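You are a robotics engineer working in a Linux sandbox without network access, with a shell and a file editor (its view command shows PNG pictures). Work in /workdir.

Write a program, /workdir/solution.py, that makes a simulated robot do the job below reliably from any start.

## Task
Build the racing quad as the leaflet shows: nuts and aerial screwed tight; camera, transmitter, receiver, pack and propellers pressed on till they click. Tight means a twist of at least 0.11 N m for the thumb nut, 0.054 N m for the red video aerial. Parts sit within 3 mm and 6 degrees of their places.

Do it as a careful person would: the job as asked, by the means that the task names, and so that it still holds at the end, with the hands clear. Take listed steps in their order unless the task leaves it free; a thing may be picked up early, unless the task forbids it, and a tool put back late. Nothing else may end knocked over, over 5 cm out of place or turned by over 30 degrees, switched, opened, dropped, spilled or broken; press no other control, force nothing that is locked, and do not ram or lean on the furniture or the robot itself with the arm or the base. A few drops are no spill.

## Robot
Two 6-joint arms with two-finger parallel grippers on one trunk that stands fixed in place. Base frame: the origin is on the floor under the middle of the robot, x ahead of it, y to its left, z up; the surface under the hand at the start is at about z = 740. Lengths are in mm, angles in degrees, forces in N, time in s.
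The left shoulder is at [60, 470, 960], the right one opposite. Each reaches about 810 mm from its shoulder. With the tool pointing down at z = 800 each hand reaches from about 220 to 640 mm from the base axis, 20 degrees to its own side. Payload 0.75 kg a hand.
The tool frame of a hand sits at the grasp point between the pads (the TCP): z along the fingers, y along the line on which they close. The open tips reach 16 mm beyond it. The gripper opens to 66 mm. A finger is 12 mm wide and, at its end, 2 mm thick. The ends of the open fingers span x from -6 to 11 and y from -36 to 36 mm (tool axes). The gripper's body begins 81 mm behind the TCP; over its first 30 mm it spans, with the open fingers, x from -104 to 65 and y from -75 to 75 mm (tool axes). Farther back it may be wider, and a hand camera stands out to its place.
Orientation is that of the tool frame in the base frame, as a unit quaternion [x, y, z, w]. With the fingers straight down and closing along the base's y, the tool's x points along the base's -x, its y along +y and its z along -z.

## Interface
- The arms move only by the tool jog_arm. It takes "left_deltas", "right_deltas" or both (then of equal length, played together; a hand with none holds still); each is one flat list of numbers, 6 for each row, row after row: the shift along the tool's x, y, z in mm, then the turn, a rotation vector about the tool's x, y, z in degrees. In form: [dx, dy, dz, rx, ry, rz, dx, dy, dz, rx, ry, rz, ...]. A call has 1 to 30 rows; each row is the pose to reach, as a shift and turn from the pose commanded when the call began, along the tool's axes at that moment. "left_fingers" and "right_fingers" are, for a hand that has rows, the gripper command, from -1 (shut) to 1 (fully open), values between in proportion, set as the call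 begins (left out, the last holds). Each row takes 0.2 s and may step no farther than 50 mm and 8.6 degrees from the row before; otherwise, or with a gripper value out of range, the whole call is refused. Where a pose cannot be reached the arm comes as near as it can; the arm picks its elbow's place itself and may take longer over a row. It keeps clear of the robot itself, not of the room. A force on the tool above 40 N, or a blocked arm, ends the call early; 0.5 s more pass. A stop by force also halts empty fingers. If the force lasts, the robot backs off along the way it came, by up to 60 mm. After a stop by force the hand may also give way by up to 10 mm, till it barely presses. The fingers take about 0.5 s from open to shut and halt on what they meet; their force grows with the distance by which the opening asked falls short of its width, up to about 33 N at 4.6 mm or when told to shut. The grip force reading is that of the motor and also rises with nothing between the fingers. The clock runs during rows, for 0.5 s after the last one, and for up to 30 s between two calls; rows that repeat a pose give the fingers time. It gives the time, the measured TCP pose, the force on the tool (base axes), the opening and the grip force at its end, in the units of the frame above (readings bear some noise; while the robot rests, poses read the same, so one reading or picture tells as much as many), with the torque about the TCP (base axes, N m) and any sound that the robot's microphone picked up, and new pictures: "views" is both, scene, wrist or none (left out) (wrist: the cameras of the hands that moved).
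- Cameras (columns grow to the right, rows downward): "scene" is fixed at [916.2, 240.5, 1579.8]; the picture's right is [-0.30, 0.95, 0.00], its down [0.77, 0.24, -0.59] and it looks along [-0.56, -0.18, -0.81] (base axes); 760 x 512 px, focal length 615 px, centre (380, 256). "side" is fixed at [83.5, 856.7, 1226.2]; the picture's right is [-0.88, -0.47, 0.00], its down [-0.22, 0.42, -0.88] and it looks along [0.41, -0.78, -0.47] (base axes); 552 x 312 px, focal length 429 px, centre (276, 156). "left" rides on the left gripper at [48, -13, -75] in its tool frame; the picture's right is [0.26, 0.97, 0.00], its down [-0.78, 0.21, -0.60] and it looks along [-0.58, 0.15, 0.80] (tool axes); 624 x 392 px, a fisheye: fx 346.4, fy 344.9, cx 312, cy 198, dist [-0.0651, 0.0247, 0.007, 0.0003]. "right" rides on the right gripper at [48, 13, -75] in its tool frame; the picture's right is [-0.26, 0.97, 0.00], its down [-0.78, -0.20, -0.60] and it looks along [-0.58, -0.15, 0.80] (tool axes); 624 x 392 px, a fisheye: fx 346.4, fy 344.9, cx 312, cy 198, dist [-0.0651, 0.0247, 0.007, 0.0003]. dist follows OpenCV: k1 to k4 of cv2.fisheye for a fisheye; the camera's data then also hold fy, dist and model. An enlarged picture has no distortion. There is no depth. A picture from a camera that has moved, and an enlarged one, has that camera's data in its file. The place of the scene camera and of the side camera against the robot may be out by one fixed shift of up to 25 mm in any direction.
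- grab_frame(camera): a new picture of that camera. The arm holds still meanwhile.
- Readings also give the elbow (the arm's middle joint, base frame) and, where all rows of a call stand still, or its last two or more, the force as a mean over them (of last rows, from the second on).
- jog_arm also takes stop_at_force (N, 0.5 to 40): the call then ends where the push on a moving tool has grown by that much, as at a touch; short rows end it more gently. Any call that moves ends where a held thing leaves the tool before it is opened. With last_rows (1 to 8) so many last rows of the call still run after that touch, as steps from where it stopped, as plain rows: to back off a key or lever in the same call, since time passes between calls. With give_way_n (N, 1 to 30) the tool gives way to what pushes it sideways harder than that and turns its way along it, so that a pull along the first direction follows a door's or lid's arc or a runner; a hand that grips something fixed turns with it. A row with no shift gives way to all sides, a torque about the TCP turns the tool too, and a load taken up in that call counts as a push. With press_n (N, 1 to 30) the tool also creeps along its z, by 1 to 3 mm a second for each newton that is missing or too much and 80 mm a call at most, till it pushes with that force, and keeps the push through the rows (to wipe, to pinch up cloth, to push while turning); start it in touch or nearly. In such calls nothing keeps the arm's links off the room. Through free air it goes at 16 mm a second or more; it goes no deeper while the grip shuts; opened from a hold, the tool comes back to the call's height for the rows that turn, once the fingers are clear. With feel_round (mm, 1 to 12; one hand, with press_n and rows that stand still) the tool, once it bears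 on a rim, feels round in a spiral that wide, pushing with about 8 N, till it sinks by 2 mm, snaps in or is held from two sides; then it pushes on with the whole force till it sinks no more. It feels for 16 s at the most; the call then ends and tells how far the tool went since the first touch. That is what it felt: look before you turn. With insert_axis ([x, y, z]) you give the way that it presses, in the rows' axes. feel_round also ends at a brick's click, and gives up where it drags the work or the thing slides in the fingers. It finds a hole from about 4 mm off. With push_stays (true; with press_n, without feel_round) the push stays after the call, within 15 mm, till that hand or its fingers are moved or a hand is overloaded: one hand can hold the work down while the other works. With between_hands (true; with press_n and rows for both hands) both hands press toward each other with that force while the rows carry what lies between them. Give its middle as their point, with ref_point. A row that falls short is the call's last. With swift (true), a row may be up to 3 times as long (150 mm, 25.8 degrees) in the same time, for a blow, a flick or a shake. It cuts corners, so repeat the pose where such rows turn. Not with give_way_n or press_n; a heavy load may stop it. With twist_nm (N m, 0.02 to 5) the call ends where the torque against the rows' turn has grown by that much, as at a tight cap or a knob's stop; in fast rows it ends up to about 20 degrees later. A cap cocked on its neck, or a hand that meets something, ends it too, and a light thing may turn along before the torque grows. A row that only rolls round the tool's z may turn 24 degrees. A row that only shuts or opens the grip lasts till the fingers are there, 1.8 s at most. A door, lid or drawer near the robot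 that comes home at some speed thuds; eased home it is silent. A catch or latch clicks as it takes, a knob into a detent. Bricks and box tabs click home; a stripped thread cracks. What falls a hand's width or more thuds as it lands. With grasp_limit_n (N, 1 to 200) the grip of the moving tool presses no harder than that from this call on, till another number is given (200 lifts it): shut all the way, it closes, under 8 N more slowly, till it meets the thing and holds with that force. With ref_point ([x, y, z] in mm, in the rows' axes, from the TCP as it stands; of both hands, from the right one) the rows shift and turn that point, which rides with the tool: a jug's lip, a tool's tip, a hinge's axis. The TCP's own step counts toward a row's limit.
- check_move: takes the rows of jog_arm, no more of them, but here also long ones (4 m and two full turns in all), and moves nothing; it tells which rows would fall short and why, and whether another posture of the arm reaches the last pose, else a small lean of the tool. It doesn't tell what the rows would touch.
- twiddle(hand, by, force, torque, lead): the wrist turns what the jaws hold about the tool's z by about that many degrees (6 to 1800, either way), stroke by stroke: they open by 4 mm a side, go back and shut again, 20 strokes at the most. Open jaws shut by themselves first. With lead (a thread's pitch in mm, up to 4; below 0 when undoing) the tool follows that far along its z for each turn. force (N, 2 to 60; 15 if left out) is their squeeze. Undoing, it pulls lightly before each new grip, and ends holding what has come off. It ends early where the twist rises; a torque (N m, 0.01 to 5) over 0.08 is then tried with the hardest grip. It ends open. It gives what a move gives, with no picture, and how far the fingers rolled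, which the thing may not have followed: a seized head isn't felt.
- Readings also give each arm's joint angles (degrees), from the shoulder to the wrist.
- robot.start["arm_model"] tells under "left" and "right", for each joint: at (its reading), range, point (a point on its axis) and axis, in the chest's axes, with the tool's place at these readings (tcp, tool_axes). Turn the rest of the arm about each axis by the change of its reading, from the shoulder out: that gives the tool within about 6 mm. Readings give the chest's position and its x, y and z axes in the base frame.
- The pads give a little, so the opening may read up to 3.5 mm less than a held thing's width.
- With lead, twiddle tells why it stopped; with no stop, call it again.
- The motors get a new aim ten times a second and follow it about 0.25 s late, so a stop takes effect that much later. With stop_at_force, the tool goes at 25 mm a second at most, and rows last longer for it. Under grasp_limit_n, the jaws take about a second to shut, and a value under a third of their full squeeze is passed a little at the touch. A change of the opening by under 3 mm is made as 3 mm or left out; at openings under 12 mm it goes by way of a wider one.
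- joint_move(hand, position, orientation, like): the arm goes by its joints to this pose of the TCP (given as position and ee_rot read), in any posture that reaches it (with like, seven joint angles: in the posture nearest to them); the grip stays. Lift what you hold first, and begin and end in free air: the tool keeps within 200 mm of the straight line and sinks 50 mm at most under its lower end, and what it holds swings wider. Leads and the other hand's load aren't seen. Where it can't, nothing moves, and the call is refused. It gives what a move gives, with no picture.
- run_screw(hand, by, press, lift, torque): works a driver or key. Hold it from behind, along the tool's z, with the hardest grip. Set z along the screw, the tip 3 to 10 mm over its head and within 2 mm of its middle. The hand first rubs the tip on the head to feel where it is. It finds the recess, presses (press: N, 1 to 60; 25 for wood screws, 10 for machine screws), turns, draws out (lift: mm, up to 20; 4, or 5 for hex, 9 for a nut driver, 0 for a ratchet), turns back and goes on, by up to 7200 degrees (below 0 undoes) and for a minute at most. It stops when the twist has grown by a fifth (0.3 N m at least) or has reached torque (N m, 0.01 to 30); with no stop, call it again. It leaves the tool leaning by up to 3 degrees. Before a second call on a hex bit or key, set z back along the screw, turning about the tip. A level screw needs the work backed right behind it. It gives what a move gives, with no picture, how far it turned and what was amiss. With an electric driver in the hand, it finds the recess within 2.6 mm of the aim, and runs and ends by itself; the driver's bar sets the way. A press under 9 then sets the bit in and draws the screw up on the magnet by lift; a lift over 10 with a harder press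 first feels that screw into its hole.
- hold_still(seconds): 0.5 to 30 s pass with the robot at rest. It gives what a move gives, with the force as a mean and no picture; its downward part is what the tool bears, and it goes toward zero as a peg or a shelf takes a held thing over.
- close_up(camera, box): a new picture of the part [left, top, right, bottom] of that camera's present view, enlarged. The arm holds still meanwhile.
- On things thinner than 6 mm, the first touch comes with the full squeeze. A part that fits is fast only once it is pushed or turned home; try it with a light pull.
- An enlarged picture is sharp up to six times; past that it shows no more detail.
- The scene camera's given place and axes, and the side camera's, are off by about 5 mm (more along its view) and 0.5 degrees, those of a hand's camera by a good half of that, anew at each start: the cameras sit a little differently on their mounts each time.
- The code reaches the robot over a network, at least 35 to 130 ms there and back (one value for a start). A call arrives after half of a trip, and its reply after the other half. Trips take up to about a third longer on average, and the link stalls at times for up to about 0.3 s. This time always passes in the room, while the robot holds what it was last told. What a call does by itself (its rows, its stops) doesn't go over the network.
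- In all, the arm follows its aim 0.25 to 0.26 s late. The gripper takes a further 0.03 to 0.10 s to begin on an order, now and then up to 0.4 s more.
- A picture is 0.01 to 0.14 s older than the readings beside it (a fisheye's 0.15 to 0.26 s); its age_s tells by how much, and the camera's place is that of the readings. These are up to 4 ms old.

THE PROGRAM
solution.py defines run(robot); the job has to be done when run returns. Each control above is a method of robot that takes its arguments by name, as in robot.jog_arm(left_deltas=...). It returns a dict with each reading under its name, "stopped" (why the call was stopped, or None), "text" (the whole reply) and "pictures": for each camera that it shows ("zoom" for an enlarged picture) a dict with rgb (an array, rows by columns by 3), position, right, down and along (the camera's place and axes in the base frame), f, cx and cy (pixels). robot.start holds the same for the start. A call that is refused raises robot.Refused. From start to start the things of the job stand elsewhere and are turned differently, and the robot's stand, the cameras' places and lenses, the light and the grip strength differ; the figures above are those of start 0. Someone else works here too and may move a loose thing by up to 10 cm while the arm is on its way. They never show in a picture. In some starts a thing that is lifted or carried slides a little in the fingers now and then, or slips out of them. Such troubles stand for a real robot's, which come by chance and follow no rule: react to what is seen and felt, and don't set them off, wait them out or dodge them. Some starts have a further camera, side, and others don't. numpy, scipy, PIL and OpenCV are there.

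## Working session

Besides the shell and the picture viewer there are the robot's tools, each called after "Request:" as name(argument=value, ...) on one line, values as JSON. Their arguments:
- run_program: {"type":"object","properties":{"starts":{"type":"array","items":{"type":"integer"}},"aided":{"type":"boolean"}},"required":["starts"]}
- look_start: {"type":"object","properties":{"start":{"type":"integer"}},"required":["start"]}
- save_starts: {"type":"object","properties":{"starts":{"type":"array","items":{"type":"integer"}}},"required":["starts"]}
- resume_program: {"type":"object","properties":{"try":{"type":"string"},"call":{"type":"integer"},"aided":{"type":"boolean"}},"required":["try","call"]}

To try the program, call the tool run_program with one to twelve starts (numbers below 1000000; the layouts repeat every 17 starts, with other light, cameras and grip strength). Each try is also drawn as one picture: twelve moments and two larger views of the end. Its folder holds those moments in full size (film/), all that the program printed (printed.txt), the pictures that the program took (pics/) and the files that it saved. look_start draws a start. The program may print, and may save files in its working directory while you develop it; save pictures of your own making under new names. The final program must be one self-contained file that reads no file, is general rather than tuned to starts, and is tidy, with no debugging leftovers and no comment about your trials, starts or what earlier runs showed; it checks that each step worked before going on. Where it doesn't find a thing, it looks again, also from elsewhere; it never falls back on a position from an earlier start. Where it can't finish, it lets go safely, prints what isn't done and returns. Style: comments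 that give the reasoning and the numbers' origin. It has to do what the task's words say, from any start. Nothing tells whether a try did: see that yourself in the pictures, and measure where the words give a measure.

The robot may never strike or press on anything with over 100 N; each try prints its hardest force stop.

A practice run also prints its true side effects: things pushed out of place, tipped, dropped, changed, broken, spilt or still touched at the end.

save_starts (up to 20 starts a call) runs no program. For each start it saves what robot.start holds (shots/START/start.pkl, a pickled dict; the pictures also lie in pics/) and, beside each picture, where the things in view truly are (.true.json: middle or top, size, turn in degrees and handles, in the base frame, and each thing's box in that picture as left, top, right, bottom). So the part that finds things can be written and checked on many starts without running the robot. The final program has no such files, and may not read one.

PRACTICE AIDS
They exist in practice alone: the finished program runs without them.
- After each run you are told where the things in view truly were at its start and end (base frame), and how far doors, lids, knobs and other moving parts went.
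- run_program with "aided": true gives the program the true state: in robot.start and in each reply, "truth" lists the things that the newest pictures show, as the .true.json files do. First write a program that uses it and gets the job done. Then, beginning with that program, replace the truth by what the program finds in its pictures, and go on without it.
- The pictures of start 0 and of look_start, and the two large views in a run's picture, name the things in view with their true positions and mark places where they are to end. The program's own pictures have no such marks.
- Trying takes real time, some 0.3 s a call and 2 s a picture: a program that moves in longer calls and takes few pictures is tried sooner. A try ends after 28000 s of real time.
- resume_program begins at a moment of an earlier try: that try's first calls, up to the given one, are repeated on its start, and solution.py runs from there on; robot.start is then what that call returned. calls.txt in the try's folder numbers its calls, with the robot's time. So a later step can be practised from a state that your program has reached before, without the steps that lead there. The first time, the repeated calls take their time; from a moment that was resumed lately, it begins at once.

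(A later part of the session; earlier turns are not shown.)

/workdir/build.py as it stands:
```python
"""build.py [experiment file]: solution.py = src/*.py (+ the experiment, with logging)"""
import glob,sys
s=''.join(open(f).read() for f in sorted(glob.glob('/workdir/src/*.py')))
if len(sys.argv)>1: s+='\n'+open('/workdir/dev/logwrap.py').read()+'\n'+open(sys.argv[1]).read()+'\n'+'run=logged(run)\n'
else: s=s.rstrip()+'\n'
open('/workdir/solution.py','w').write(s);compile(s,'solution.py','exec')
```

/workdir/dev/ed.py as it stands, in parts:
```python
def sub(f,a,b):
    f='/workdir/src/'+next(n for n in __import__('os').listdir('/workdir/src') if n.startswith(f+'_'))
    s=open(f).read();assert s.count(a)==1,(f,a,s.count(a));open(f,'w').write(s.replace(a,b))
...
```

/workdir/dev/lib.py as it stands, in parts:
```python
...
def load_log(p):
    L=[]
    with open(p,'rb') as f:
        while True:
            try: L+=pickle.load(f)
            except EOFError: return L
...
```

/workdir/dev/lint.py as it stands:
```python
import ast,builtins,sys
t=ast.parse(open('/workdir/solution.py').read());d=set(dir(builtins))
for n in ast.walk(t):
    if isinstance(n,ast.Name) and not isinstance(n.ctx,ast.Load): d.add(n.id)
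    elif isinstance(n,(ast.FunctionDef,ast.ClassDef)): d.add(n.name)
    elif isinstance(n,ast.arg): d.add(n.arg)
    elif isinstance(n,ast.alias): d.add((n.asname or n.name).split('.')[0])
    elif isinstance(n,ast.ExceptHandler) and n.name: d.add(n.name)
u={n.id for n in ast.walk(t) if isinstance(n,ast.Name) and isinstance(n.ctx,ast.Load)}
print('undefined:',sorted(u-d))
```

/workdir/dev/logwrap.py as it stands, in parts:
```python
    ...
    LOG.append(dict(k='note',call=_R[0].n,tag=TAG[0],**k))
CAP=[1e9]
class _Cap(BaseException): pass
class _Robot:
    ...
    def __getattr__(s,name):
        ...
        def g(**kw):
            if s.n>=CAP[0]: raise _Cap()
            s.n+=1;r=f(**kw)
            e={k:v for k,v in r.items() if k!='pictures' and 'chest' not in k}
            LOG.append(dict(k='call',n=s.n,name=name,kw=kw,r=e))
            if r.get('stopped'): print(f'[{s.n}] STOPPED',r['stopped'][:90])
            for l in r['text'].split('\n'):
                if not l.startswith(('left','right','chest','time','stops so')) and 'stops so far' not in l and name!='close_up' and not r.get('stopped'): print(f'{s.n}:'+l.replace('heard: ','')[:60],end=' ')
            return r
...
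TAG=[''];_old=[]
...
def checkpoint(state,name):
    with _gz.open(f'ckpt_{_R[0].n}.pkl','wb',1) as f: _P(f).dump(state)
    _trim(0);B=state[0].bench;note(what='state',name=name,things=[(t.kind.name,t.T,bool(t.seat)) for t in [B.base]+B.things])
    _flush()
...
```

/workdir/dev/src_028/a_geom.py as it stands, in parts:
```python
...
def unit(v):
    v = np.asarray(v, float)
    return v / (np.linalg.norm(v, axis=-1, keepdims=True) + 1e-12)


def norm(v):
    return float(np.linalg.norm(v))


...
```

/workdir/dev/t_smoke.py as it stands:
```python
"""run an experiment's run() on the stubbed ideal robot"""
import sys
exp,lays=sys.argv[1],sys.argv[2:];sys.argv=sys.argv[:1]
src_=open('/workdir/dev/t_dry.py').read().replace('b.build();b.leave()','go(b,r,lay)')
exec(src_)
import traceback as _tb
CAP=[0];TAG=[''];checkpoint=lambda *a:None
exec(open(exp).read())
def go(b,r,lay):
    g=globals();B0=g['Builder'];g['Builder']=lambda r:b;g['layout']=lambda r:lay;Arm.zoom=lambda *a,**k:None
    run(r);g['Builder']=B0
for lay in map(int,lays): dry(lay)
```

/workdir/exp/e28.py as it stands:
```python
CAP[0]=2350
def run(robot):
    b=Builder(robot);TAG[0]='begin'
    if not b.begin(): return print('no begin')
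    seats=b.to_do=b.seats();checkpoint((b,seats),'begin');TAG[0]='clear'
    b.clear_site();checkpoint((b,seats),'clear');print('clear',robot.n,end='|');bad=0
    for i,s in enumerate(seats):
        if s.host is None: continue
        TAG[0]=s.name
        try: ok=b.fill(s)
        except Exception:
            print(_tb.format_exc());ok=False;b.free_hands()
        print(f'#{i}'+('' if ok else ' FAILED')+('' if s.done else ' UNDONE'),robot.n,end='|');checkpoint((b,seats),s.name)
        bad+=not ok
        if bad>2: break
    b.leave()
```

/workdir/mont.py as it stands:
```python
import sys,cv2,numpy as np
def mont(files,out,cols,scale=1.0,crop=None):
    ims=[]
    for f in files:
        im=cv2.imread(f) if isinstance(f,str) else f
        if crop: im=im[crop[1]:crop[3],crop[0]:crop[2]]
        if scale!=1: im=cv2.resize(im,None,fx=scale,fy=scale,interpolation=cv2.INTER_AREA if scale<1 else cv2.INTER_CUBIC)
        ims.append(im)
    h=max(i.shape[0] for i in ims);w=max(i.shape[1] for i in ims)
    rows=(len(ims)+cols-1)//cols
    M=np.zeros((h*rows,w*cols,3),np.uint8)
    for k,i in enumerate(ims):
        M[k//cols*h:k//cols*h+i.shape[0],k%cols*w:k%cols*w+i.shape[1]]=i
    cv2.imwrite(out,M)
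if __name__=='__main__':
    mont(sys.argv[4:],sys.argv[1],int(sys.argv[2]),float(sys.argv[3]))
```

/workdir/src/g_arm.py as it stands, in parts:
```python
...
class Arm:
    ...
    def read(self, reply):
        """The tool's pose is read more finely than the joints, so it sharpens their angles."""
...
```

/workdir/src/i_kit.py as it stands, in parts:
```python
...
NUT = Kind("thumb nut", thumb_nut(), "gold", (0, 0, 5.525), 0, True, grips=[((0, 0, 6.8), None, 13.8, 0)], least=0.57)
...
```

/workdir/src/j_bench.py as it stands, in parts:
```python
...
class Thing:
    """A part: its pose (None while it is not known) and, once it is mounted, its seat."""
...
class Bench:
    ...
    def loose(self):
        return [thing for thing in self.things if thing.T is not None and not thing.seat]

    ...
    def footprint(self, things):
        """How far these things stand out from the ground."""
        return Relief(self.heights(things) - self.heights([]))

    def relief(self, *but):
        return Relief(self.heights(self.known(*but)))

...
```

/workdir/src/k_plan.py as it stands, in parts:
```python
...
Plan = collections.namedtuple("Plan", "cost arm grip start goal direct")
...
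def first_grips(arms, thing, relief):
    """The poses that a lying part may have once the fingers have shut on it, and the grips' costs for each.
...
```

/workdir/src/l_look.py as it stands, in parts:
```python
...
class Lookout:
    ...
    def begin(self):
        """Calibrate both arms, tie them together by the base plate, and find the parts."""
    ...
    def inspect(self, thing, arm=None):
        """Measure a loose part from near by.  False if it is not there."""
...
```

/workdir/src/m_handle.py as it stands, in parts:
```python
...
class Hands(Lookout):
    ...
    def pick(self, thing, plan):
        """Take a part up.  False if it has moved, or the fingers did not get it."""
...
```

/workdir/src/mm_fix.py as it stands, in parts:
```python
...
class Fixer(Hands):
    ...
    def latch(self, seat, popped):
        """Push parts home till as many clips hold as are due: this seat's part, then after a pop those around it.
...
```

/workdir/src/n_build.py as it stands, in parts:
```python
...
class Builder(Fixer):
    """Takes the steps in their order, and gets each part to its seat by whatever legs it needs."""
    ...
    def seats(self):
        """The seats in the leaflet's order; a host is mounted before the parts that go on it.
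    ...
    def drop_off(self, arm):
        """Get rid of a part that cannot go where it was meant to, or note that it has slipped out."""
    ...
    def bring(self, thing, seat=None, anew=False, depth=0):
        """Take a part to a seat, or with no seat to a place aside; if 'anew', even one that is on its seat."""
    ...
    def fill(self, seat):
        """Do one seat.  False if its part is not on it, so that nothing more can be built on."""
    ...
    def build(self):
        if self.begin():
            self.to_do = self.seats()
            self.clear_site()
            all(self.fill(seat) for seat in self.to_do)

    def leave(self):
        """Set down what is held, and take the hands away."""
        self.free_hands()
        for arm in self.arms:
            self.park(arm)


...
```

```bash
cd /workdir && python3 - <<'E'
exec(open('/workdir/dev/ed.py').read())
sub('n','''            all(self.fill(seat) for seat in self.to_do)
''','''            if all(self.fill(seat) for seat in self.to_do):
                # A clip may let go even as the hands withdraw.
                self.leave()
                self.to_do[-1].done &= self.latch(self.to_do[-1], True)
''')
E
cat exp/e21.py; cat dev/t_wall.py; grep -n "def park" -A14 src/l_look.py; nproc; uptime
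```

```text
WHERE={0:(384.0,242.7),1:(351.1,27.0),2:(359.6,258.3),3:(320.3,149.2),4:(359.1,214.2),5:(304.6,179.5),6:(352.2,3.4),7:(285.3,42.9),8:(382.9,229.6),9:(336.8,105.0),10:(417.2,265.7),11:(285.2,43.9),12:(334.2,111.3),13:(378.0,176.6),14:(346.0,67.8),15:(283.9,50.1),16:(380.4,246.8)}
def layout(robot):
    p=robot.start['left_position'];z={7:1053.8,11:1045.7}
    return min(WHERE,key=lambda k:norm(np.subtract(p[:2],WHERE[k]))+(abs(p[2]-z[k])/4 if k in z else 0))
TODO={13:[6,15,'test',8,14],12:[6,8,15,'test',13],9:[6,8,14,15,'test'],16:[6,15,'test',8,14],15:[8,12,11,9],5:[8,11,9,10],7:[8,9,12,10],2:[8,14,11,9],3:list(range(9)),6:[4,5,6,7,8,13,14,9],1:[0,1,2,3,16,17,4,5]}
CAP[0]=790
def latch_test(b,seat):
    thing=seat.part
    if not thing: return
    centre=apply(seat.host.T,seat.at[:3,3])+63*Z
    arm,tool,_=b.stroke(thing,centre,45);pad=apply(inv(tool),centre)
    def look(w): note(what='lt',step=w,snaps=arm.snaps,pops=arm.pops);arm.zoom(centre-50*Z,110)
    b.travel(arm,arm.above(tool,pad),30);b.snap(arm,centre-40*Z,90,seat.host);arm.settle(tool,pad,.7,3);look('open')
    arm.fingers(0);look('shut')
    arm.rise(5);look('up5');arm.rise(-5);look('down')
    b.press(arm,pad);look('pressed')
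    arm.rise(5);look('up5');arm.rise(-5);look('down')
    b.press(arm,pad);look('pressed')
    arm.rise(5,Y);look('side');arm.rise(-5,Y);look('back')
    b.press(arm,pad);look('pressed')
    arm.let_go(30);arm.rise(35);look('end')
def run(robot):
    lay=layout(robot);print('layout',lay)
    b=Builder(robot);TAG[0]='begin'
    if not b.begin(): return print('no begin')
    seats=b.seats();checkpoint((b,seats),'begin');TAG[0]='clear'
    b.to_do=seats
    if 0 in TODO[lay]: b.clear_site()
    for i in TODO[lay]:
        if i=='test':
            TAG[0]='test';latch_test(b,seats[15]);continue
        s=seats[i]
        if s.host is None: continue
        TAG[0]=s.name
        try: ok=b.fill(s)
        except Exception:
            print(_tb.format_exc());ok=False;b.free_hands()
        print(s.name[:9],'OK' if ok else 'FAILED',s.done,robot.n);checkpoint((b,seats),s.name)
    b.leave()
exec(open('/workdir/dev/lib.py').read())
import collections
D={}
for d in sorted(glob.glob('/workdir/runs/%s_start*'%sys.argv[1])):
    L=load_log(d+'/log.pkl');calls={l['n']:l for l in L if l['k']=='call'}
    ts={n:l['r'].get('time_s') for n,l in calls.items()};t=0
    for n in sorted(ts): t=ts[n] or t;ts[n]=t
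    ck=sorted((int(f.split('_')[-1][:-4]),os.path.getmtime(f)) for f in glob.glob(d+'/ckpt_*'))
    names={l['call']:l['name'] for l in L if l['k']=='note' and l['what']=='state'}
    pics=np.cumsum([0]+[calls[n]['name']=='close_up' for n in sorted(calls)])
    D[d[-2:]]=[(n,w,ts[n],pics[n],names.get(n,'?')) for n,w in ck]
    by=collections.Counter();cn=collections.Counter();last=0
    for l in L:
        if l['k']=='send': by[l['by']]+=l['t']-last;cn[l['by']]+=1;last=l['t']
    print(d[-2:],'pics',pics[-1],{k:(cn[k],int(v)) for k,v in by.most_common()})
S=collections.defaultdict(list)
for s,c in D.items():
    for a,b in zip(c,c[1:]):
        act=np.mean([sum(cc[-1][1]>t for cc in D.values()) for t in np.linspace(a[1],b[1],5)])
        S[b[4]].append((b[0]-a[0],b[1]-a[1],b[2]-a[2],b[3]-a[3],act))
        if act<8 and b[2]>a[2]: print(s,b[4],'act',round(act,1),'wall/robot',round((b[1]-a[1])/(b[2]-a[2]),1),end='; ')
print()
for k,v in S.items():
    v=np.array(v);t=v.sum(0);print(f'{k:18s} per start: calls {t[0]/len(D):.0f} wall {t[1]/len(D)/60:.0f} min robot {t[2]/len(D):.0f} pics {t[3]/len(D):.0f} wall/robot {t[1]/t[2]:.1f} act {v[:,4].mean():.1f}')
42:    def park(self, arm):
43-        """Up and back beside its own shoulder, where the other arm never comes."""
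44-        if arm not in self.parked:
45-            self._go(arm, arm.joints(pose(DOWN, (300, 430 * arm.sign, 1040))), 0)
46-            self.parked.add(arm)
47-
48-    def travel(self, arm, goal, opening=None):
49-        if leeway(goal) < -1:
50-            return False
51-        for other in self.arms:
52-            if other is not arm:
53-                self.park(other)
54-        self.parked.discard(arm)
55-        return self._go(arm, goal, 3, opening)
56-
2
 18:28:11 up 18:13,  0 users,  load average: 0.20, 0.42, 0.31
```

```bash
cd /workdir && cat src/g_arm.py
```

```text
# ============================================================================
# Moving an arm and looking with its camera.
# ============================================================================
OPEN = 66.0


class Arm:
    """One arm.  Paths are lists of joint readings; poses are true poses of the tool."""

    # Every joint comes to its last stop the same way round, so friction leaves it
    # short by a like amount each time.  The run-up lifts the tool some 30 mm.
    RUN_UP = np.array([-0.7, -2.5, -1.3, 1.5, 3.0, 1.5])
    STIFFNESS = np.array([330, 330, 330, 150, 150, 150])    # N m a radian, from pressing on the bench
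    RUN_IN = (1, 1, 0.7, 0.5, 0.35, 0.22, 0.12, 0.06, 0.02, 0, 0)
    # A joint comes to rest off its aim: it sags by so many degrees for each N m of weight, and friction
    # holds it back, the shoulder's more with its load.  Both are fitted to the readings after free moves.
    SAG, LOADED = np.array([0, 0.17, 0.11, 0.4, 0.2, 0]), np.array([0, 0.07, 0, 0, 0, 0])
    FRICTION, SCATTER = np.array([0.16, 0.27, 0.28, 0.17, 0.18, 0.15]), np.array([0.08, 0.2, 0.3, 0.17, 0.25, 0.2])

    def __init__(self, robot, side):
        self.robot, self.side = robot, side
        self.sign = 1 if side == "left" else -1
        start = robot.start
        self.shoulder = np.add(start["arm_model"][side]["point"][1], start["chest position"])
        self.snaps, self.pops = 0, 0    # clips heard to take, and to let go
        self.read(start)
        self.friction = self.FRICTION.copy()
        self.lose_aim()
        self.lens = {k: v for k, v in start["pictures"][side].items() if k != "rgb"}
        axes = Rotation.from_matrix(np.array([self.lens[k] for k in ("right", "down", "along")]).T)
        mount = inv(chain(self.q)[0]) @ pose(axes.as_matrix(), self.lens["position"] - self.shoulder)
        self.calibration = Calibration(self.shoulder, mount)
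        self.patch, self.patched_at = np.zeros(6), EYE
        self.grey = None
        self.held, self.held_width, self.in_hand, self.weighed = None, 0.0, EYE, 0.0

    def read(self, reply):
        """The tool's pose is read more finely than the joints, so it sharpens their angles."""
        side = self.side
        q = np.delete(reply[side + "_joint angles"], 2) * np.where([1, 0, 0, 1, 0, 1], -self.sign, 1)
        read = pose(Rotation.from_quat(reply[side + "_ee_rot"]).as_matrix(),
                    reply[side + "_position"] - self.shoulder)
        J, trust = jacobian(q), belief(0.04, 0.06)
        self.q = q + np.linalg.solve(J.T @ trust @ J + np.eye(6) / 0.03 ** 2,
                                     J.T @ trust @ gap(read, chain(q)[0]))
        self.reply, self.width = reply, reply[side + "_grip_width"]
        self.squeeze = reply[side + "_grip_force"]
        self.force = np.array(reply.get(side + "_mean force", reply[side + "_ft_force"]), float)
        # Only the last joint is nearly free of friction, so only the torque about its axis is of use.
        # It counts against a clockwise turn.
        self.twist = -float(read[:3, 2] @ reply[side + "_torque"])
        self.listen(reply)

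    def listen(self, reply):
        heard = str(reply.get("heard"))
        self.snaps += heard.count("snap") + heard.count("click")
        self.pops += heard.count("pop")

    @property
    def clicks(self):
        return self.snaps - self.pops

    @property
    def holding(self):
        """The pads give, so the opening reads up to 3.5 mm less than the part is wide."""
        return -4.6 < self.width - self.held_width < 3

    # --------------------------------------------------------------- the aim
    # Rows are steps from the pose commanded, which no reading tells.  So it is estimated, along with
    # the joints' friction, from where the arm comes to rest (a Kalman filter).
    def lose_aim(self):
        """At the start and after a stop, it is only known that the arm hangs below its aim."""
        self.way = np.zeros(6)
        self.aim = self.q - self.lag_at(self.q)
        self.unsure = np.diag(np.r_[np.radians([0.4] * 3), [2] * 3, [0.1] * 6] ** 2)

    def lag_at(self, q):
        """How far the joints rest from their aims, having come the way that they last moved."""
        load = weights_on(q)
        return self.SAG * load - self.way * (self.friction + self.LOADED * np.abs(load))

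    def learn(self, roughness):
        """Mend the aim by the reading after a move through free air; a wild reading counts for less."""
        slopes = np.c_[np.linalg.inv(jacobian(self.aim, 300 * X)), -np.diag(self.way)]
        self.unsure[:6, :6] += np.diag(np.r_[np.radians([0.015] * 3), [0.15] * 3] ** 2)
        miss = self.q - self.aim - self.lag_at(self.q)
        spread, noise = slopes @ self.unsure @ slopes.T, np.diag((roughness * self.SCATTER) ** 2)
        noise *= max(miss @ np.linalg.solve(spread + noise, miss) / 9, 1)
        gain = self.unsure @ slopes.T @ np.linalg.inv(spread + noise)
        self.aim = self.aim + slopes[:, :6] @ gain[:6] @ miss
        self.friction += gain[6:] @ miss
        self.unsure -= gain @ slopes @ self.unsure

    # ------------------------------------------------------------ true poses
    @property
    def mount(self):
        return self.calibration.mount

    def _patch(self, T):
        """The newest fix mends the calibration, the less the farther from where it was made."""
        way = gap(T, self.patched_at)
        share = np.exp(-(norm(way[3:]) / 150) ** 2 - (norm(way[:3]) / 0.6) ** 2)
        centre = self.patched_at[:3, 3]
        return shift(share * self.patch[3:]) @ about(centre, exp_rot(share * self.patch[:3]))

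    def tool_at(self, q):
        T = self.calibration.tool(q)
        return self._patch(T) @ T

    @property
    def tool(self):
        return self.tool_at(self.q)

    def joints(self, T, near=None):
        """The readings for a pose, or for an array of poses near one."""
        return self.calibration.joints(inv(self._patch(T if near is None else near)) @ T)

    def truly(self, camera):
        """Take this as where the camera truly is now."""
        self.patched_at = self.calibration.tool(self.q)
        self.patch = gap(camera @ inv(self.mount), self.patched_at)

    # ---------------------------------------------------------------- moving
    def send(self, aims, **options):
        """Play these joint aims as rows.  False if the robot stopped on the way."""
        if not np.isfinite(aims).all():
            return False
        rows, last = [], self.aim
        for aim in aims:
            step = gap(*chain(np.array([aim, last]))[0])
            size = max(norm(step[3:]) / 44, np.degrees(norm(step[:3])) / 7.5, np.abs(aim - last).max() / 12)
            count = int(size / (2.5 if options.get("swift") else 1)) + 1
            rows += [last + (aim - last) * (k + 1) / count for k in range(count)]
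            last = aim
        for part in np.array_split(np.array(rows), -(-len(rows) // 30)):
            steps = inv(chain(self.aim)[0]) @ chain(part)[0]
            deltas = np.c_[steps[:, :3, 3], np.degrees(log_rot(steps[:, :3, :3]))]
            self.read(self.robot.jog_arm(**{self.side + "_deltas": deltas.ravel().tolist()}, **options))
            self.aim = part[-1]
            if self.reply["stopped"]:
                self.lose_aim()
                return False
        return True

    def follow(self, path, pace=38.0, rest=2, **options):
        """Go along a path at up to 'pace' mm a row, easing in and out; what is out of reach is left off.

        Where a joint turns round, its aim first jumps across the band in which it sticks.
        A swift move turns the tool twice as fast.
        """
        path = np.array([self.q, *(q for q in path if leeway(q) > -3)])
        if len(path) == 1:
            return False
        steps = np.diff(path, axis=0)
        middles = np.einsum("nij,nj->ni", jacobian(path[:-1] + steps / 2), steps)
        turns = np.maximum(300 * np.linalg.norm(middles[:, :3], axis=1), 3 * np.abs(steps).max(1))
        lengths = np.maximum(np.linalg.norm(middles[:, 3:], axis=1), turns / (2 if options.get("swift") else 1))
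        marks = np.r_[0, np.cumsum(lengths + 1e-6)]
        aims, gone, speed, last = [], 0.0, 0.0, self.q
        lag = self.q - self.aim
        while gone < marks[-1]:
            speed = min(pace, 1.6 * speed + 0.2 * pace, 0.55 * (marks[-1] - gone) + 0.8)
            gone = min(gone + speed, marks[-1])
            q = np.array([np.interp(gone, marks, column) for column in path.T])
            ahead = np.array([np.interp(gone + 4, marks, column) for column in path.T]) - last
            moving = np.abs(ahead) > 0.12
            turned = moving & (np.sign(ahead) != self.way)
            self.way = np.where(moving, np.sign(ahead), self.way)
            lag = np.where(turned | moving & (gone > 25), self.lag_at(q), lag)
            aims.append(q - lag)
            last = q
        went = self.send(aims + aims[-1:] * rest, **options)
        if went and marks[-1] > 60:
            self.learn(2)
        return went

    def line(self, T):
        """The path that takes the tool straight to a pose."""
        here = self.tool
        step = gap(T, here)
        count = int(max(norm(step[3:]) / 12, np.degrees(norm(step[:3])) / 5)) + 1
        return [self.joints(between(here, T, (k + 1) / count)) for k in range(count)]

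    def run_up(self, q, point, aside=0.0):
        """A step of all the joints, each well beyond its friction, that lifts a point of the tool, straight up or aside."""
        J = jacobian(q, apply(chain(q)[0], point))[3:5]
        free, tries = [0, 3, 4], []
        for signs in itertools.product((1, -1), repeat=3):
            step = self.RUN_UP.copy()
            step[free] *= signs
            A = J[:, free] * np.abs(step[free])
            change = -A.T @ np.linalg.solve(A @ A.T + 0.3 * np.eye(2), J @ step - aside)
            step[free] += change * np.abs(step[free])
            small = np.maximum(0.7 - np.abs(step / self.RUN_UP), 0).sum()
            tries.append((0.3 * norm(change) + norm(J @ step - aside) + 8 * small - 0.1 * sum(signs), step))
        return min(tries, key=lambda one: one[0])[1]

    def above(self, T, point, aside=0.0):
        """The joint angles from which the run to this pose begins."""
        goal = self.joints(T)
        return goal + self.run_up(goal, point, aside) if leeway(goal) > 0 else goal

    def settle(self, T, point, within=0.5, tries=6, aside=0.0):
        """Bring a point of the tool to its place, with run-ups till it is near enough.

        Its height scatters by 1.4 mm, so one that twice ends 3 mm high has met something.
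        """
        goal = self.joints(T)
        if leeway(goal) < 0:
            return False
        step, high = self.run_up(goal, point, aside), 0
        for k in range(tries + 1):
            if (self.q - goal)[1] > 0.6 * step[1] and not self.follow([goal + step], 16, 0):
                return False
            self.way = -np.sign(step)
            if not self.send([goal - self.lag_at(goal) + share * step for share in self.RUN_IN]):
                return False
            miss = apply(self.tool, point) - apply(T, point)
            high = high + 1 if miss[2] > 3 else 0
            if not high:
                self.learn(1)
            if high > 1 or not high and (k + 1 >= tries or norm(miss[:2]) < within * (1 + 0.2 * k) and miss[2] > -2):
                break
        return not high

    def creep(self, step, pace=2.0, **options):
        """Shift the aim without regard to where the arm is, so that no joint is kicked."""
        here, count = self.tool, int(norm(step) / pace) + 2
        start = self.joints(here)
        return self.send([self.aim + self.joints(shift(step * min(k + 1, count) / count) @ here) - start
                          for k in range(count + 1)], **options)

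    def flex(self, force, point, q=None):
        """How far the aims must lead the joints for a point of the tool to push with this force."""
        q = self.q if q is None else q
        torques = np.degrees(jacobian(q, apply(chain(q)[0], point))[3:].T @ force) / 1000
        return np.degrees(torques / self.STIFFNESS)

    def swing(self, path, point, push, **options):
        """Go evenly along a path, a row for each pose, and push down on the way and at its end."""
        aims = []
        for last, q in zip([path[0], *path], path):
            self.way = np.where(np.abs(q - last) > 0.05, np.sign(q - last), self.way)
            aims.append(q - self.lag_at(q) + self.flex(-push * Z, point, q))
        return self.send(aims + aims[-1:], **options)

    def rise(self, height, way=Z):
        """Go straight up, or another way, gently at first."""
        return self.follow(self.line(shift(height * way) @ self.tool), 12)

    def fingers(self, width, **options):
        command = float(np.clip(2 * width / OPEN - 1, -1, 1))
        return self.send([self.aim] * 3, **{self.side + "_fingers": command}, **options)

    def let_go(self, opening, **options):
        """Open till the fingers bear on nothing: wider if they still pinch, less wide if they are hemmed in."""
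        for _ in range(3):
            self.fingers(opening, **options)
            if self.squeeze < 2:
                break
            opening = self.width + (4 if self.width > opening else -2)

    # --------------------------------------------------------------- looking
    def zoom(self, target=None, radius=60.0):
        """An enlarged picture of a ball round the target, or of the whole middle of the view."""
        camera, lens = self.tool @ self.mount, self.lens
        size, centre, half = np.array([624, 392]), np.array([312, 196]), 196
        if target is not None:
            local = apply(inv(camera), target)
            off = np.arctan2(norm(local[:2]), local[2])
            centre = (lens["cx"], lens["cy"]) + lens["f"] * off * (1 + lens["dist"][0] * off ** 2) * unit(local[:2])
            half = int(np.clip(lens["f"] * np.arctan2(radius, norm(local)), 55, 196))
        corner = np.clip(centre - half, 0, size - 2 * half).astype(int)
        box = np.r_[corner, corner + 2 * half].tolist()
        reply = self.robot.close_up(camera=self.side, box=box)
        self.listen(reply)
        picture = Picture(reply["pictures"]["zoom"], camera, self.grey)
        self.grey = picture.grey
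        picture.q, picture.width = self.q, self.width
        picture.blockers = [(FINGERS[side], inv(self.mount) @ shift(0, side * self.width / 2, 0), 1.0) for side in (-1, 1)]
        return picture
```

```bash
cd /workdir && cat > exp/e29.py <<'E'
CAP[0]=230
_t0=_time.time();UNTIL[0]=_t0+14*60
def run(robot):
    b=Builder(robot);TAG[0]='begin';print('t0',_time.strftime('%H:%M:%S',_time.gmtime()))
    if not b.begin(): return print('no begin')
    B=b.bench;seats=b.to_do=b.seats();checkpoint((b,seats),'begin');print(B.middle,robot.n)
    quad=[Thing(s.kind,s.place) for s in seats[:4]];B.site=B.footprint(quad).maps[16]>0;B.bare&=~B.site
    def fill(i):
        TAG[0]=seats[i].name;ok=b.fill(seats[i]);print(f'#{i}',ok,seats[i].done,robot.n,round(_time.time()-_t0));checkpoint((b,seats),seats[i].name)
    if B.middle[0]>510:
        TAG[0]='pull';nut=min((t for t in B.loose() if t.kind is NUT),key=lambda t:norm(t.T[:2,3]-(469,-242)));print('nut',nut.T[:3,3],B.strange.sum())
        b.inspect(nut);keep=NUT.grips.costs.copy();B.strange[:]=False
        ax=(nut.T[:3,:3]@NUT.grips.tools[:,:3,1].T).T;NUT.grips.costs[np.abs(ax@unit((0.97,-0.25,0)))<np.cos(np.radians(5.5))]=np.inf
        starts,c=first_grips(b.arms,nut,B.relief(nut));k,a,g=np.unravel_index(c.argmin(),c.shape);NUT.grips.costs[:]=keep
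        got=b.pick(nut,Plan(0,b.arms[a],g,starts[k],nut.T,False));print('pick',got,robot.n)
        if got: b.drop_off(b.arms[a])
        else:
            b.inspect(nut);print('nut',nut.T[:3,3]);print('aside',b.bring(nut),robot.n)
        fill(8)
    else:
        fill(8);fill(9 if B.middle[1]<-75 else 12)
    b.leave()
E
python3 - <<'E'
s=open('/workdir/dev/logwrap.py').read()
s=s.replace("CAP=[1e9]\n","CAP=[1e9];UNTIL=[1e18]\n").replace("if s.n>=CAP[0]: raise _Cap()","if s.n>=CAP[0] or _time.time()>UNTIL[0]: raise _Cap()").replace("LOG.append(dict(k='call',n=s.n,","LOG.append(dict(k='call',wall=_time.time(),n=s.n,")
open('/workdir/dev/logwrap.py','w').write(s)
E
python3 dev/lint.py; sed -i 's/^CAP=\[0\];TAG/UNTIL=[0];CAP=[0];TAG/' dev/t_smoke.py; (python3 dev/t_smoke.py exp/e28.py 9 | tail -c 600 &) ; python3 dev/t_smoke.py exp/e28.py 6 | tail -c 600; wait; sleep 3; python3 build.py exp/e29.py
```

```text
undefined: []
 in send
    self.read(self.robot.jog_arm(**{self.side + "_deltas": deltas.ravel().tolist()}, **options))
              ~~~~~~~~~~~~~~~~~~^^^^^^^^^^^^^^^^^^^^^^^^^^^^^^^^^^^^^^^^^^^^^^^^^^^^^^^^^^^^^^^
  File "<string>", line 20, in j
  File "<string>", line 9, in jog_arm
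  File "<string>", line 10, in jog_arm
AssertionError

#11 FAILED UNDONE 487|6 undone ['thumb nut', 'thumb nut', 'thumb nut', 'thumb nut', 'receiver', 'pack', 'aerial', 'purple propeller', 'green propeller', 'green propeller', 'purple propeller'] calls 489 t 997 legs 22 aside ['fligh', 'thumb'] cpu 67 hard [('camer', 13)] []
bot.jog_arm(**{self.side + "_deltas": deltas.ravel().tolist()}, **options))
              ~~~~~~~~~~~~~~~~~~^^^^^^^^^^^^^^^^^^^^^^^^^^^^^^^^^^^^^^^^^^^^^^^^^^^^^^^^^^^^^^^
  File "<string>", line 20, in j
  File "<string>", line 9, in jog_arm
  File "<string>", line 10, in jog_arm
AssertionError

#11 FAILED UNDONE 486|9 undone ['thumb nut', 'thumb nut', 'thumb nut', 'thumb nut', 'receiver', 'pack', 'aerial', 'purple propeller', 'green propeller', 'green propeller', 'purple propeller'] calls 487 t 974 legs 22 aside ['speed', 'thumb'] cpu 69 hard [('motor', 18), ('trans', 20), ('camer', 11)] []
```

```bash
cd /workdir && grep -n "assert" dev/t_fix.py dev/t_plan.py dev/*.py | sort -u | cut -c1-260
```

```text
dev/ed.py:3:    s=open(f).read();assert s.count(a)==1,(f,a,s.count(a));open(f,'w').write(s.replace(a,b))
dev/ed.py:7:    s=open(f).read();assert s.count(a)==1,(f,a,s.count(a));i=s.index(a);j=s.index(b,i+1) if b else len(s);open(f,'w').write(s[:i]+new+s[j:])
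dev/fake.py:13:            D=np.reshape(k[h+'_deltas'],(-1,6));assert len(D)<=30 and np.isfinite(D).all();P=g['pose'](Rot.from_rotvec(D[:,3:],degrees=True).as_matrix(),D[:,:3]);P=np.r_[[np.eye(4)],P]
dev/fake.py:14:            e=g['gap'](P[1:],P[:-1]);assert np.linalg.norm(e[:,3:],axis=1).max()<50 and np.linalg.norm(e[:,:3],axis=1).max()<np.radians(8.6)
dev/fake.py:21:        assert min(box)>=0 and box[2]<=624 and box[3]<=392
```

```bash
cd /workdir && sed -i "14s/max()<50 and/max()<50*(3 if k.get('swift') else 1) and/;14s/np.radians(8.6)/np.radians(25.8 if k.get('swift') else 8.6)/" dev/fake.py && (python3 dev/t_smoke.py exp/e28.py 9 | tail -c 500 &) ; python3 dev/t_smoke.py exp/e28.py 6 | tail -c 500; sleep 4
```

```text
clear 34|#0 76|#1 102|#2 145|#3 190|#4 214|#5 259|#6 307|#7 365|#8 409|#9 498|#10 588|#11 675|#12 763|#13 794|#14 823|#15 920|#16 948|#17 976|#18 1004|#19 1031|6 undone [] calls 1032 t 2193 legs 30 aside ['fligh', 'thumb'] cpu 79 hard [('camer', 13)] []
```

```bash
cd /workdir && python3 build.py exp/e29.py && python3 dev/lint.py
```

```text
undefined: []
```

Request:
run_program(starts=[57,54,66], aided=true)

```text
start 57: the program ran to its end; ended at 469 s after 185 calls; force stops 0; side effects: quad nut3 is still touched; picture: runs/029_start57/film.png
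truly, at the start (base frame, mm): motor arm middle [312.0, 196.0, 768.0], turned -90.0 degrees; motor arm middle [354.0, 196.0, 768.0], turned -90.0 degrees; motor arm middle [396.0, 196.0, 768.0], turned -90.0 degrees; motor arm middle [438.0, 196.0, 768.0], turned -90.0 degrees; speed controller middle [290.0, -106.0, 753.0], turned -150.0 degrees; flight controller middle [339.0, 16.0, 753.0], turned -107.0 degrees; top plate middle [520.0, 204.0, 763.0], turned 0.0 degrees; nose camera middle [269.0, 31.0, 753.0], turned 180.0 degrees; video transmitter middle [489.0, 35.0, 760.0], turned -66.0 degrees; thumb nut middle [546.0, -184.0, 754.0], turned 53.0 degrees; thumb nut middle [460.0, -215.0, 754.0], turned 166.0 degrees; thumb nut middle [267.0, -337.0, 745.0], turned 18.0 degrees; thumb nut middle [484.0, -484.0, 754.0], turned 23.0 degrees; satellite receiver middle [557.0, 81.0, 755.0], turned 177.0 degrees; yellow race pack middle [409.0, -268.0, 762.0], turned 90.0 degrees; red video aerial middle [510.0, -370.0, 786.0], turned -90.0 degrees
truly, at the end (base frame, mm): motor arm middle [312.0, 196.0, 768.0], turned -90.0 degrees; motor arm middle [354.0, 196.0, 768.0], turned -90.0 degrees; motor arm middle [396.0, 196.0, 768.0], turned -90.0 degrees; motor arm middle [438.0, 196.0, 768.0], turned -90.0 degrees; speed controller middle [290.0, -106.0, 753.0], turned -150.0 degrees; flight controller middle [339.0, 16.0, 753.0], turned -107.0 degrees; top plate middle [429.0, -101.0, 794.0], turned -90.0 degrees; nose camera middle [269.0, 31.0, 753.0], turned -180.0 degrees; video transmitter middle [489.0, 35.0, 760.0], turned -66.0 degrees; thumb nut middle [546.0, -184.0, 754.0], turned 53.0 degrees; thumb nut middle [460.0, -215.0, 754.0], turned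 166.0 degrees; thumb nut middle [267.0, -337.0, 745.0], turned 18.0 degrees; thumb nut middle [375.0, -122.0, 799.0], turned 4.0 degrees; satellite receiver middle [557.0, 81.0, 755.0], turned 177.0 degrees; yellow race pack middle [409.0, -268.0, 762.0], turned 90.0 degrees; red video aerial middle [510.0, -370.0, 786.0], turned -90.0 degrees
t0 18:32:50
[ 420.2  -100.22] 96
#8 True True 151 691
cap
cpu 108 MB 376

start 54: the program ran to its end; ended at 450 s after 185 calls; force stops 0; side effects: quad nut2 is still touched; picture: runs/029_start54/film.png
truly, at the start (base frame, mm): motor arm middle [290.0, 305.0, 750.0], turned -90.0 degrees; motor arm middle [404.0, 246.0, 768.0], turned -90.0 degrees; motor arm middle [446.0, 246.0, 768.0], turned -90.0 degrees; motor arm middle [488.0, 246.0, 768.0], turned -90.0 degrees; speed controller middle [505.0, 64.0, 753.0], turned -53.0 degrees; flight controller middle [612.0, 50.0, 753.0], turned 115.0 degrees; top plate middle [570.0, 254.0, 763.0], turned 0.0 degrees; nose camera middle [329.0, -108.0, 758.0], turned -171.0 degrees; video transmitter middle [434.0, 140.0, 760.0], turned -96.0 degrees; thumb nut middle [493.0, -231.0, 754.0], turned -16.0 degrees; thumb nut middle [371.0, -120.0, 754.0], turned -134.0 degrees; thumb nut middle [331.0, -3.0, 754.0], turned 49.0 degrees; thumb nut middle [497.0, -188.0, 754.0], turned 100.0 degrees; satellite receiver middle [508.0, 160.0, 755.0], turned -166.0 degrees; yellow race pack middle [613.0, -132.0, 762.0], turned 175.0 degrees; red video aerial middle [560.0, -320.0, 786.0], turned -90.0 degrees
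truly, at the end (base frame, mm): motor arm middle [290.0, 305.0, 750.0], turned -90.0 degrees; motor arm middle [404.0, 246.0, 768.0], turned -90.0 degrees; motor arm middle [446.0, 246.0, 768.0], turned -90.0 degrees; motor arm middle [488.0, 246.0, 768.0], turned -90.0 degrees; speed controller middle [505.0, 64.0, 753.0], turned -53.0 degrees; flight controller middle [612.0, 50.0, 753.0], turned 115.0 degrees; top plate middle [480.0, -50.0, 793.0], turned -93.0 degrees; nose camera middle [329.0, -108.0, 758.0], turned -171.0 degrees; video transmitter middle [434.0, 140.0, 760.0], turned -96.0 degrees; thumb nut middle [493.0, -231.0, 754.0], turned -16.0 degrees; thumb nut middle [371.0, -120.0, 754.0], turned -134.0 degrees; thumb nut middle [535.0, -31.0, 798.0], turned 162.0 degrees; thumb nut middle [497.0, -188.0, 754.0], turned 100.0 degrees; satellite receiver middle [508.0, 160.0, 755.0], turned -166.0 degrees; yellow race pack middle [613.0, -132.0, 762.0], turned 175.0 degrees; red video aerial middle [560.0, -320.0, 786.0], turned -90.0 degrees
t0 18:32:50
[500.14 -40.13] 46
#8 True True 117 469
cap
cpu 69 MB 328

start 66: the program ran to its end; ended at 370 s after 147 calls; force stops 0; side effects: none; picture: runs/029_start66/film.png
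truly, at the start (base frame, mm): motor arm middle [381.0, -2.0, 762.0], turned 60.0 degrees; motor arm middle [400.0, 329.0, 762.0], turned -107.0 degrees; motor arm middle [496.0, 246.0, 768.0], turned -90.0 degrees; motor arm middle [538.0, 246.0, 768.0], turned -90.0 degrees; speed controller middle [409.0, 115.0, 753.0], turned -162.0 degrees; flight controller middle [652.0, 110.0, 753.0], turned -133.0 degrees; top plate middle [620.0, 255.0, 763.0], turned 0.0 degrees; nose camera middle [595.0, 91.0, 758.0], turned -118.0 degrees; video transmitter middle [508.0, 59.0, 760.0], turned -74.0 degrees; thumb nut middle [469.0, -242.0, 754.0], turned -163.0 degrees; thumb nut middle [369.0, -107.0, 745.0], turned -46.0 degrees; thumb nut middle [371.0, -220.0, 745.0], turned -146.0 degrees; thumb nut middle [575.0, -424.0, 754.0], turned -63.0 degrees; satellite receiver middle [371.0, 236.0, 752.0], turned 29.0 degrees; yellow race pack middle [602.0, -219.0, 762.0], turned 28.0 degrees; red video aerial middle [610.0, -320.0, 786.0], turned -90.0 degrees
truly, at the end (base frame, mm): motor arm middle [380.0, -1.0, 762.0], turned 60.0 degrees; motor arm middle [400.0, 329.0, 762.0], turned -107.0 degrees; motor arm middle [448.0, 183.0, 765.0], turned 0.0 degrees; motor arm middle [505.0, 135.0, 765.0], turned 0.0 degrees; speed controller middle [408.0, 116.0, 753.0], turned -162.0 degrees; flight controller middle [652.0, 110.0, 753.0], turned -133.0 degrees; top plate middle [620.0, 255.0, 763.0], turned 0.0 degrees; nose camera middle [595.0, 91.0, 758.0], turned -118.0 degrees; video transmitter middle [507.0, 59.0, 760.0], turned -74.0 degrees; thumb nut middle [439.0, -272.0, 754.0], turned -168.0 degrees; thumb nut middle [369.0, -107.0, 745.0], turned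 -46.0 degrees; thumb nut middle [371.0, -220.0, 745.0], turned -146.0 degrees; thumb nut middle [574.0, -424.0, 754.0], turned -63.0 degrees; satellite receiver middle [371.0, 236.0, 752.0], turned 29.0 degrees; yellow race pack middle [601.0, -220.0, 762.0], turned 28.0 degrees; red video aerial middle [609.0, -320.0, 786.0], turned -90.0 degrees
t0 18:32:50
[540.08 -60.13] 46
nut [ 478.62 -252.25  749.  ] 774
pick False 58
nut [ 479.87 -252.35  749.  ]
aside True 78
#8 False False 146 601
cpu 96 MB 333
```

```bash
cd /workdir && cat > /tmp/a29.py <<'E'
exec(open('/workdir/dev/lib.py').read())
for s in ('57','54','66'):
    L=load_log(f'/workdir/runs/029_start{s}/log.pkl');C=[l for l in L if l['k']=='call'];t=0
    for c in C: t=c['r'].get('time_s') or t;c['t']=t
    print(s,[(c['n'],round(c['wall']-C[0]['wall']),round(c['t'])) for c in C[::30]+C[-1:]])
    for l in L:
        if l['k']=='note' and l['what'] in('stroke','turn','pull','noplan','leg','sight','check'):
            print('  ',l['call'],{k:(np.round(v,2).tolist() if isinstance(v,(np.ndarray,float)) else v) for k,v in l.items() if k not in('k','call','tag','misses')},round(C[l['call']-1]['t']))
E
python3 /tmp/a29.py | cut -c1-250; cat dev/t_tot.py | head -30
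```

```text
57 [(1, 0, 2), (31, 93, 70), (61, 296, 162), (91, 388, 231), (121, 550, 329), (151, 688, 392), (181, 811, 459), (185, 844, 469)]
   100 {'what': 'leg', 'kind': 'top plate', 'seat': True, 'side': 'left', 'cost': 4.12, 'direct': False} 278
   117 {'what': 'leg', 'kind': 'top plate', 'seat': True, 'side': 'right', 'cost': 0.93, 'direct': True} 314
   151 {'what': 'check', 'q': 0.8, 'turn': 0.09, 'tilt': 0.09} 392
   155 {'what': 'sight', 'q': 0.8, 'off': [-0.01, 0.0, -0.0, -0.2, 0.18, -0.35]} 402
   159 {'what': 'leg', 'kind': 'thumb nut', 'seat': True, 'side': 'right', 'cost': 0.18, 'direct': True} 411
   180 {'what': 'stroke', 'side': 'right', 'lean': 0.33, 'degrees': np.int64(315)} 454
   185 {'what': 'turn', 'left': 1835, 'step': np.int64(315), 'twist': -0.03, 'width': 12.4, 'force': [1.9, 1.5, 6.6], 'miss': [0.43, 0.92, -0.1], 'off': [-0.64, -0.69, -1.91], 'slipped': np.False_, 'slips': 0} 469
54 [(1, 0, 4), (31, 89, 66), (61, 263, 165), (91, 375, 235), (121, 478, 297), (151, 592, 361), (181, 814, 438), (185, 850, 450)]
   51 {'what': 'leg', 'kind': 'top plate', 'seat': True, 'side': 'left', 'cost': 16.35, 'direct': True} 135
   64 {'what': 'sight', 'q': 0.75, 'off': [-0.01, 0.0, 0.0, 0.12, 0.36, 0.45]} 169
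   69 {'what': 'leg', 'kind': 'top plate', 'seat': True, 'side': 'left', 'cost': 9.49, 'direct': True} 182
   117 {'what': 'check', 'q': 0.81, 'turn': 0.54, 'tilt': 0.54} 289
   121 {'what': 'sight', 'q': 0.81, 'off': [0.0, 0.0, -0.0, 0.08, 0.12, -0.22]} 297
   125 {'what': 'leg', 'kind': 'thumb nut', 'seat': True, 'side': 'right', 'cost': 1.3, 'direct': True} 305
   142 {'what': 'stroke', 'side': 'right', 'lean': 20.0, 'degrees': np.int64(80)} 338
   151 {'what': 'turn', 'left': 2060, 'step': np.int64(80), 'twist': -0.01, 'width': 12.4, 'force': [-3.2, -3.5, 5.4], 'miss': [-1.18, -0.59, -3.03], 'off': [-1.29, 0.15, -4.21], 'slipped': np.False_, 'slips': 0} 361
   156 {'what': 'turn', 'left': 1970, 'step': np.int64(80), 'twist': -0.0, 'width': 12.4, 'force': [-2.0, -3.8, 6.2], 'miss': [-0.43, -0.7, -1.87], 'off': [-0.22, -0.12, -4.21], 'slipped': np.False_, 'slips': np.int64(0)} 375
   161 {'what': 'turn', 'left': 1880, 'step': np.int64(80), 'twist': 0.01, 'width': 12.4, 'force': [-5.1, -4.6, 7.0], 'miss': [-0.26, -0.31, -3.03], 'off': [0.04, 0.08, -3.74], 'slipped': np.False_, 'slips': np.int64(0)} 388
   166 {'what': 'turn', 'left': 1790, 'step': np.int64(80), 'twist': -0.01, 'width': 12.4, 'force': [-0.9, -1.6, 3.9], 'miss': [0.18, 0.95, -2.36], 'off': [0.94, -0.51, -4.47], 'slipped': np.False_, 'slips': np.int64(0)} 402
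   175 {'what': 'turn', 'left': 1700, 'step': np.int64(80), 'twist': -0.02, 'width': 12.8, 'force': [-3.2, -3.8, 6.9], 'miss': [-0.24, -1.47, -5.33], 'off': [0.26, -1.07, -5.78], 'slipped': np.False_, 'slips': np.int64(0)} 424
   180 {'what': 'turn', 'left': 1610, 'step': np.int64(80), 'twist': -0.03, 'width': 12.4, 'force': [-1.8, -2.5, 3.7], 'miss': [0.11, 0.08, -0.48], 'off': [0.92, -1.36, -2.92], 'slipped': np.False_, 'slips': np.int64(0)} 437
   185 {'what': 'turn', 'left': 1520, 'step': np.int64(80), 'twist': 0.01, 'width': 12.4, 'force': [-1.4, -2.5, 5.1], 'miss': [0.04, -0.59, 0.21], 'off': [0.95, -1.34, -2.55], 'slipped': np.False_, 'slips': np.int64(0)} 450
66 [(1, 0, 3), (31, 93, 68), (61, 278, 154), (91, 380, 224), (121, 503, 308), (147, 603, 370)]
   55 {'what': 'pull', 'force': [6.19, 4.94, -12.05], 'width': 15.0, 'caught': True} 142
   66 {'what': 'leg', 'kind': 'thumb nut', 'seat': False, 'side': 'right', 'cost': 0.15, 'direct': True} 160
   83 {'what': 'noplan', 'kind': 'top plate'} 198
   87 {'what': 'leg', 'kind': 'motor arm', 'seat': False, 'side': 'left', 'cost': 0.13, 'direct': True} 211
   104 {'what': 'noplan', 'kind': 'top plate'} 257
   108 {'what': 'leg', 'kind': 'motor arm', 'seat': False, 'side': 'left', 'cost': 0.13, 'direct': True} 269
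   130 {'what': 'noplan', 'kind': 'top plate'} 328
   134 {'what': 'leg', 'kind': 'motor arm', 'seat': False, 'side': 'left', 'cost': 0.69, 'direct': True} 340
"""true total turn of each screwed part: RUN..."""
exec(open('/workdir/dev/lib.py').read())
for name in sys.argv[1:]:
    R=Run(name);C={c['n']:c['r'] for c in R.calls};S={s['n']:s for s in R.sends};tot=None;rows=[]
    def flush():
        if rows: print(name,f'lean{lean:.0f}',' '.join(rows[-9:]))
    last_left=-1e9
    for n in R.notes:
        if n['what']=='stroke': ln=n['lean']
        if n['what']!='turn': continue
        t=C[n['call']].get('truth',[]);p=S[n['call']]['tool'][:3,3]
        nut=min((x for x in t if x['name'].startswith(('thumb','red video'))),key=lambda x:norm(x['centre']-p))
        host=next(x for x in t if x['name'].startswith('top' if nut['name'][0]=='t' else 'video'))
        y=nut['yaw']-host['yaw']
        if n['left']>last_left+500:
            flush();rows=[];tot=n['step']
        else:
            d=(yl-y)%360
            d-=360*round((d-n['step'])/360);tot+=d
        yl=y;last_left=n['left'];lean=ln
        rows.append(f"{tot:.0f}/{n['twist']:.2f}{'S'*bool(n['slipped'])}")
    flush()
```

```bash
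cd /workdir && python3 dev/t_tot.py 029_start57 029_start54; cat > /tmp/b29.py <<'E'
exec(open('/workdir/dev/lib.py').read())
for s,a in (('029_start54',110),('029_start57',176)):
    L=load_log(f'/workdir/runs/{s}/log.pkl');S={l['n']:l for l in L if l['k']=='send'};last=None
    for c in L:
        if c['k']=='call' and c['n']>a:
            t=[x for x in c['r'].get('truth',[]) if x['name'].startswith('top')]
            if t:
                v=(np.round(t[0]['centre'],1).tolist(),round(t[0]['yaw'],1))
                if v!=last: print(c['n'],S.get(c['n'],{}).get('by'),c['kw'].get('swift',''),v,end=' | ')
                last=v
    print()
E
python3 /tmp/b29.py
```

```text
029_start57 lean0 315/-0.03
029_start54 lean20 80/-0.01 171/-0.00 259/0.01 350/-0.01 433/-0.02 527/-0.03 619/0.01
111 fingers  ([480.0, -51.0, 793.0], -90.0) | 112 follow  ([480.0, -50.0, 793.0], -90.0) | 139 creep  ([480.0, -50.0, 793.0], -91.0) | 150 fingers  ([479.0, -50.0, 794.0], -91.0) | 151 swing False ([480.0, -50.0, 793.0], -91.0) | 161 swing False ([480.0, -49.0, 793.0], -92.0) | 162 fingers  ([480.0, -50.0, 793.0], -92.0) | 165 fingers  ([480.0, -49.0, 794.0], -92.0) | 166 swing False ([480.0, -50.0, 793.0], -92.0) | 170 follow  ([479.0, -50.0, 793.0], -92.0) | 174 fingers  ([480.0, -50.0, 793.0], -92.0) | 175 swing False ([479.0, -50.0, 793.0], -92.0) | 176 fingers  ([479.0, -50.0, 793.0], -93.0) | 185 swing False ([480.0, -50.0, 793.0], -93.0) | 
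177 creep  ([429.0, -101.0, 793.0], -90.0) | 179 fingers  ([429.0, -100.0, 793.0], -90.0) | 185 swing True ([429.0, -101.0, 794.0], -90.0) | 
```

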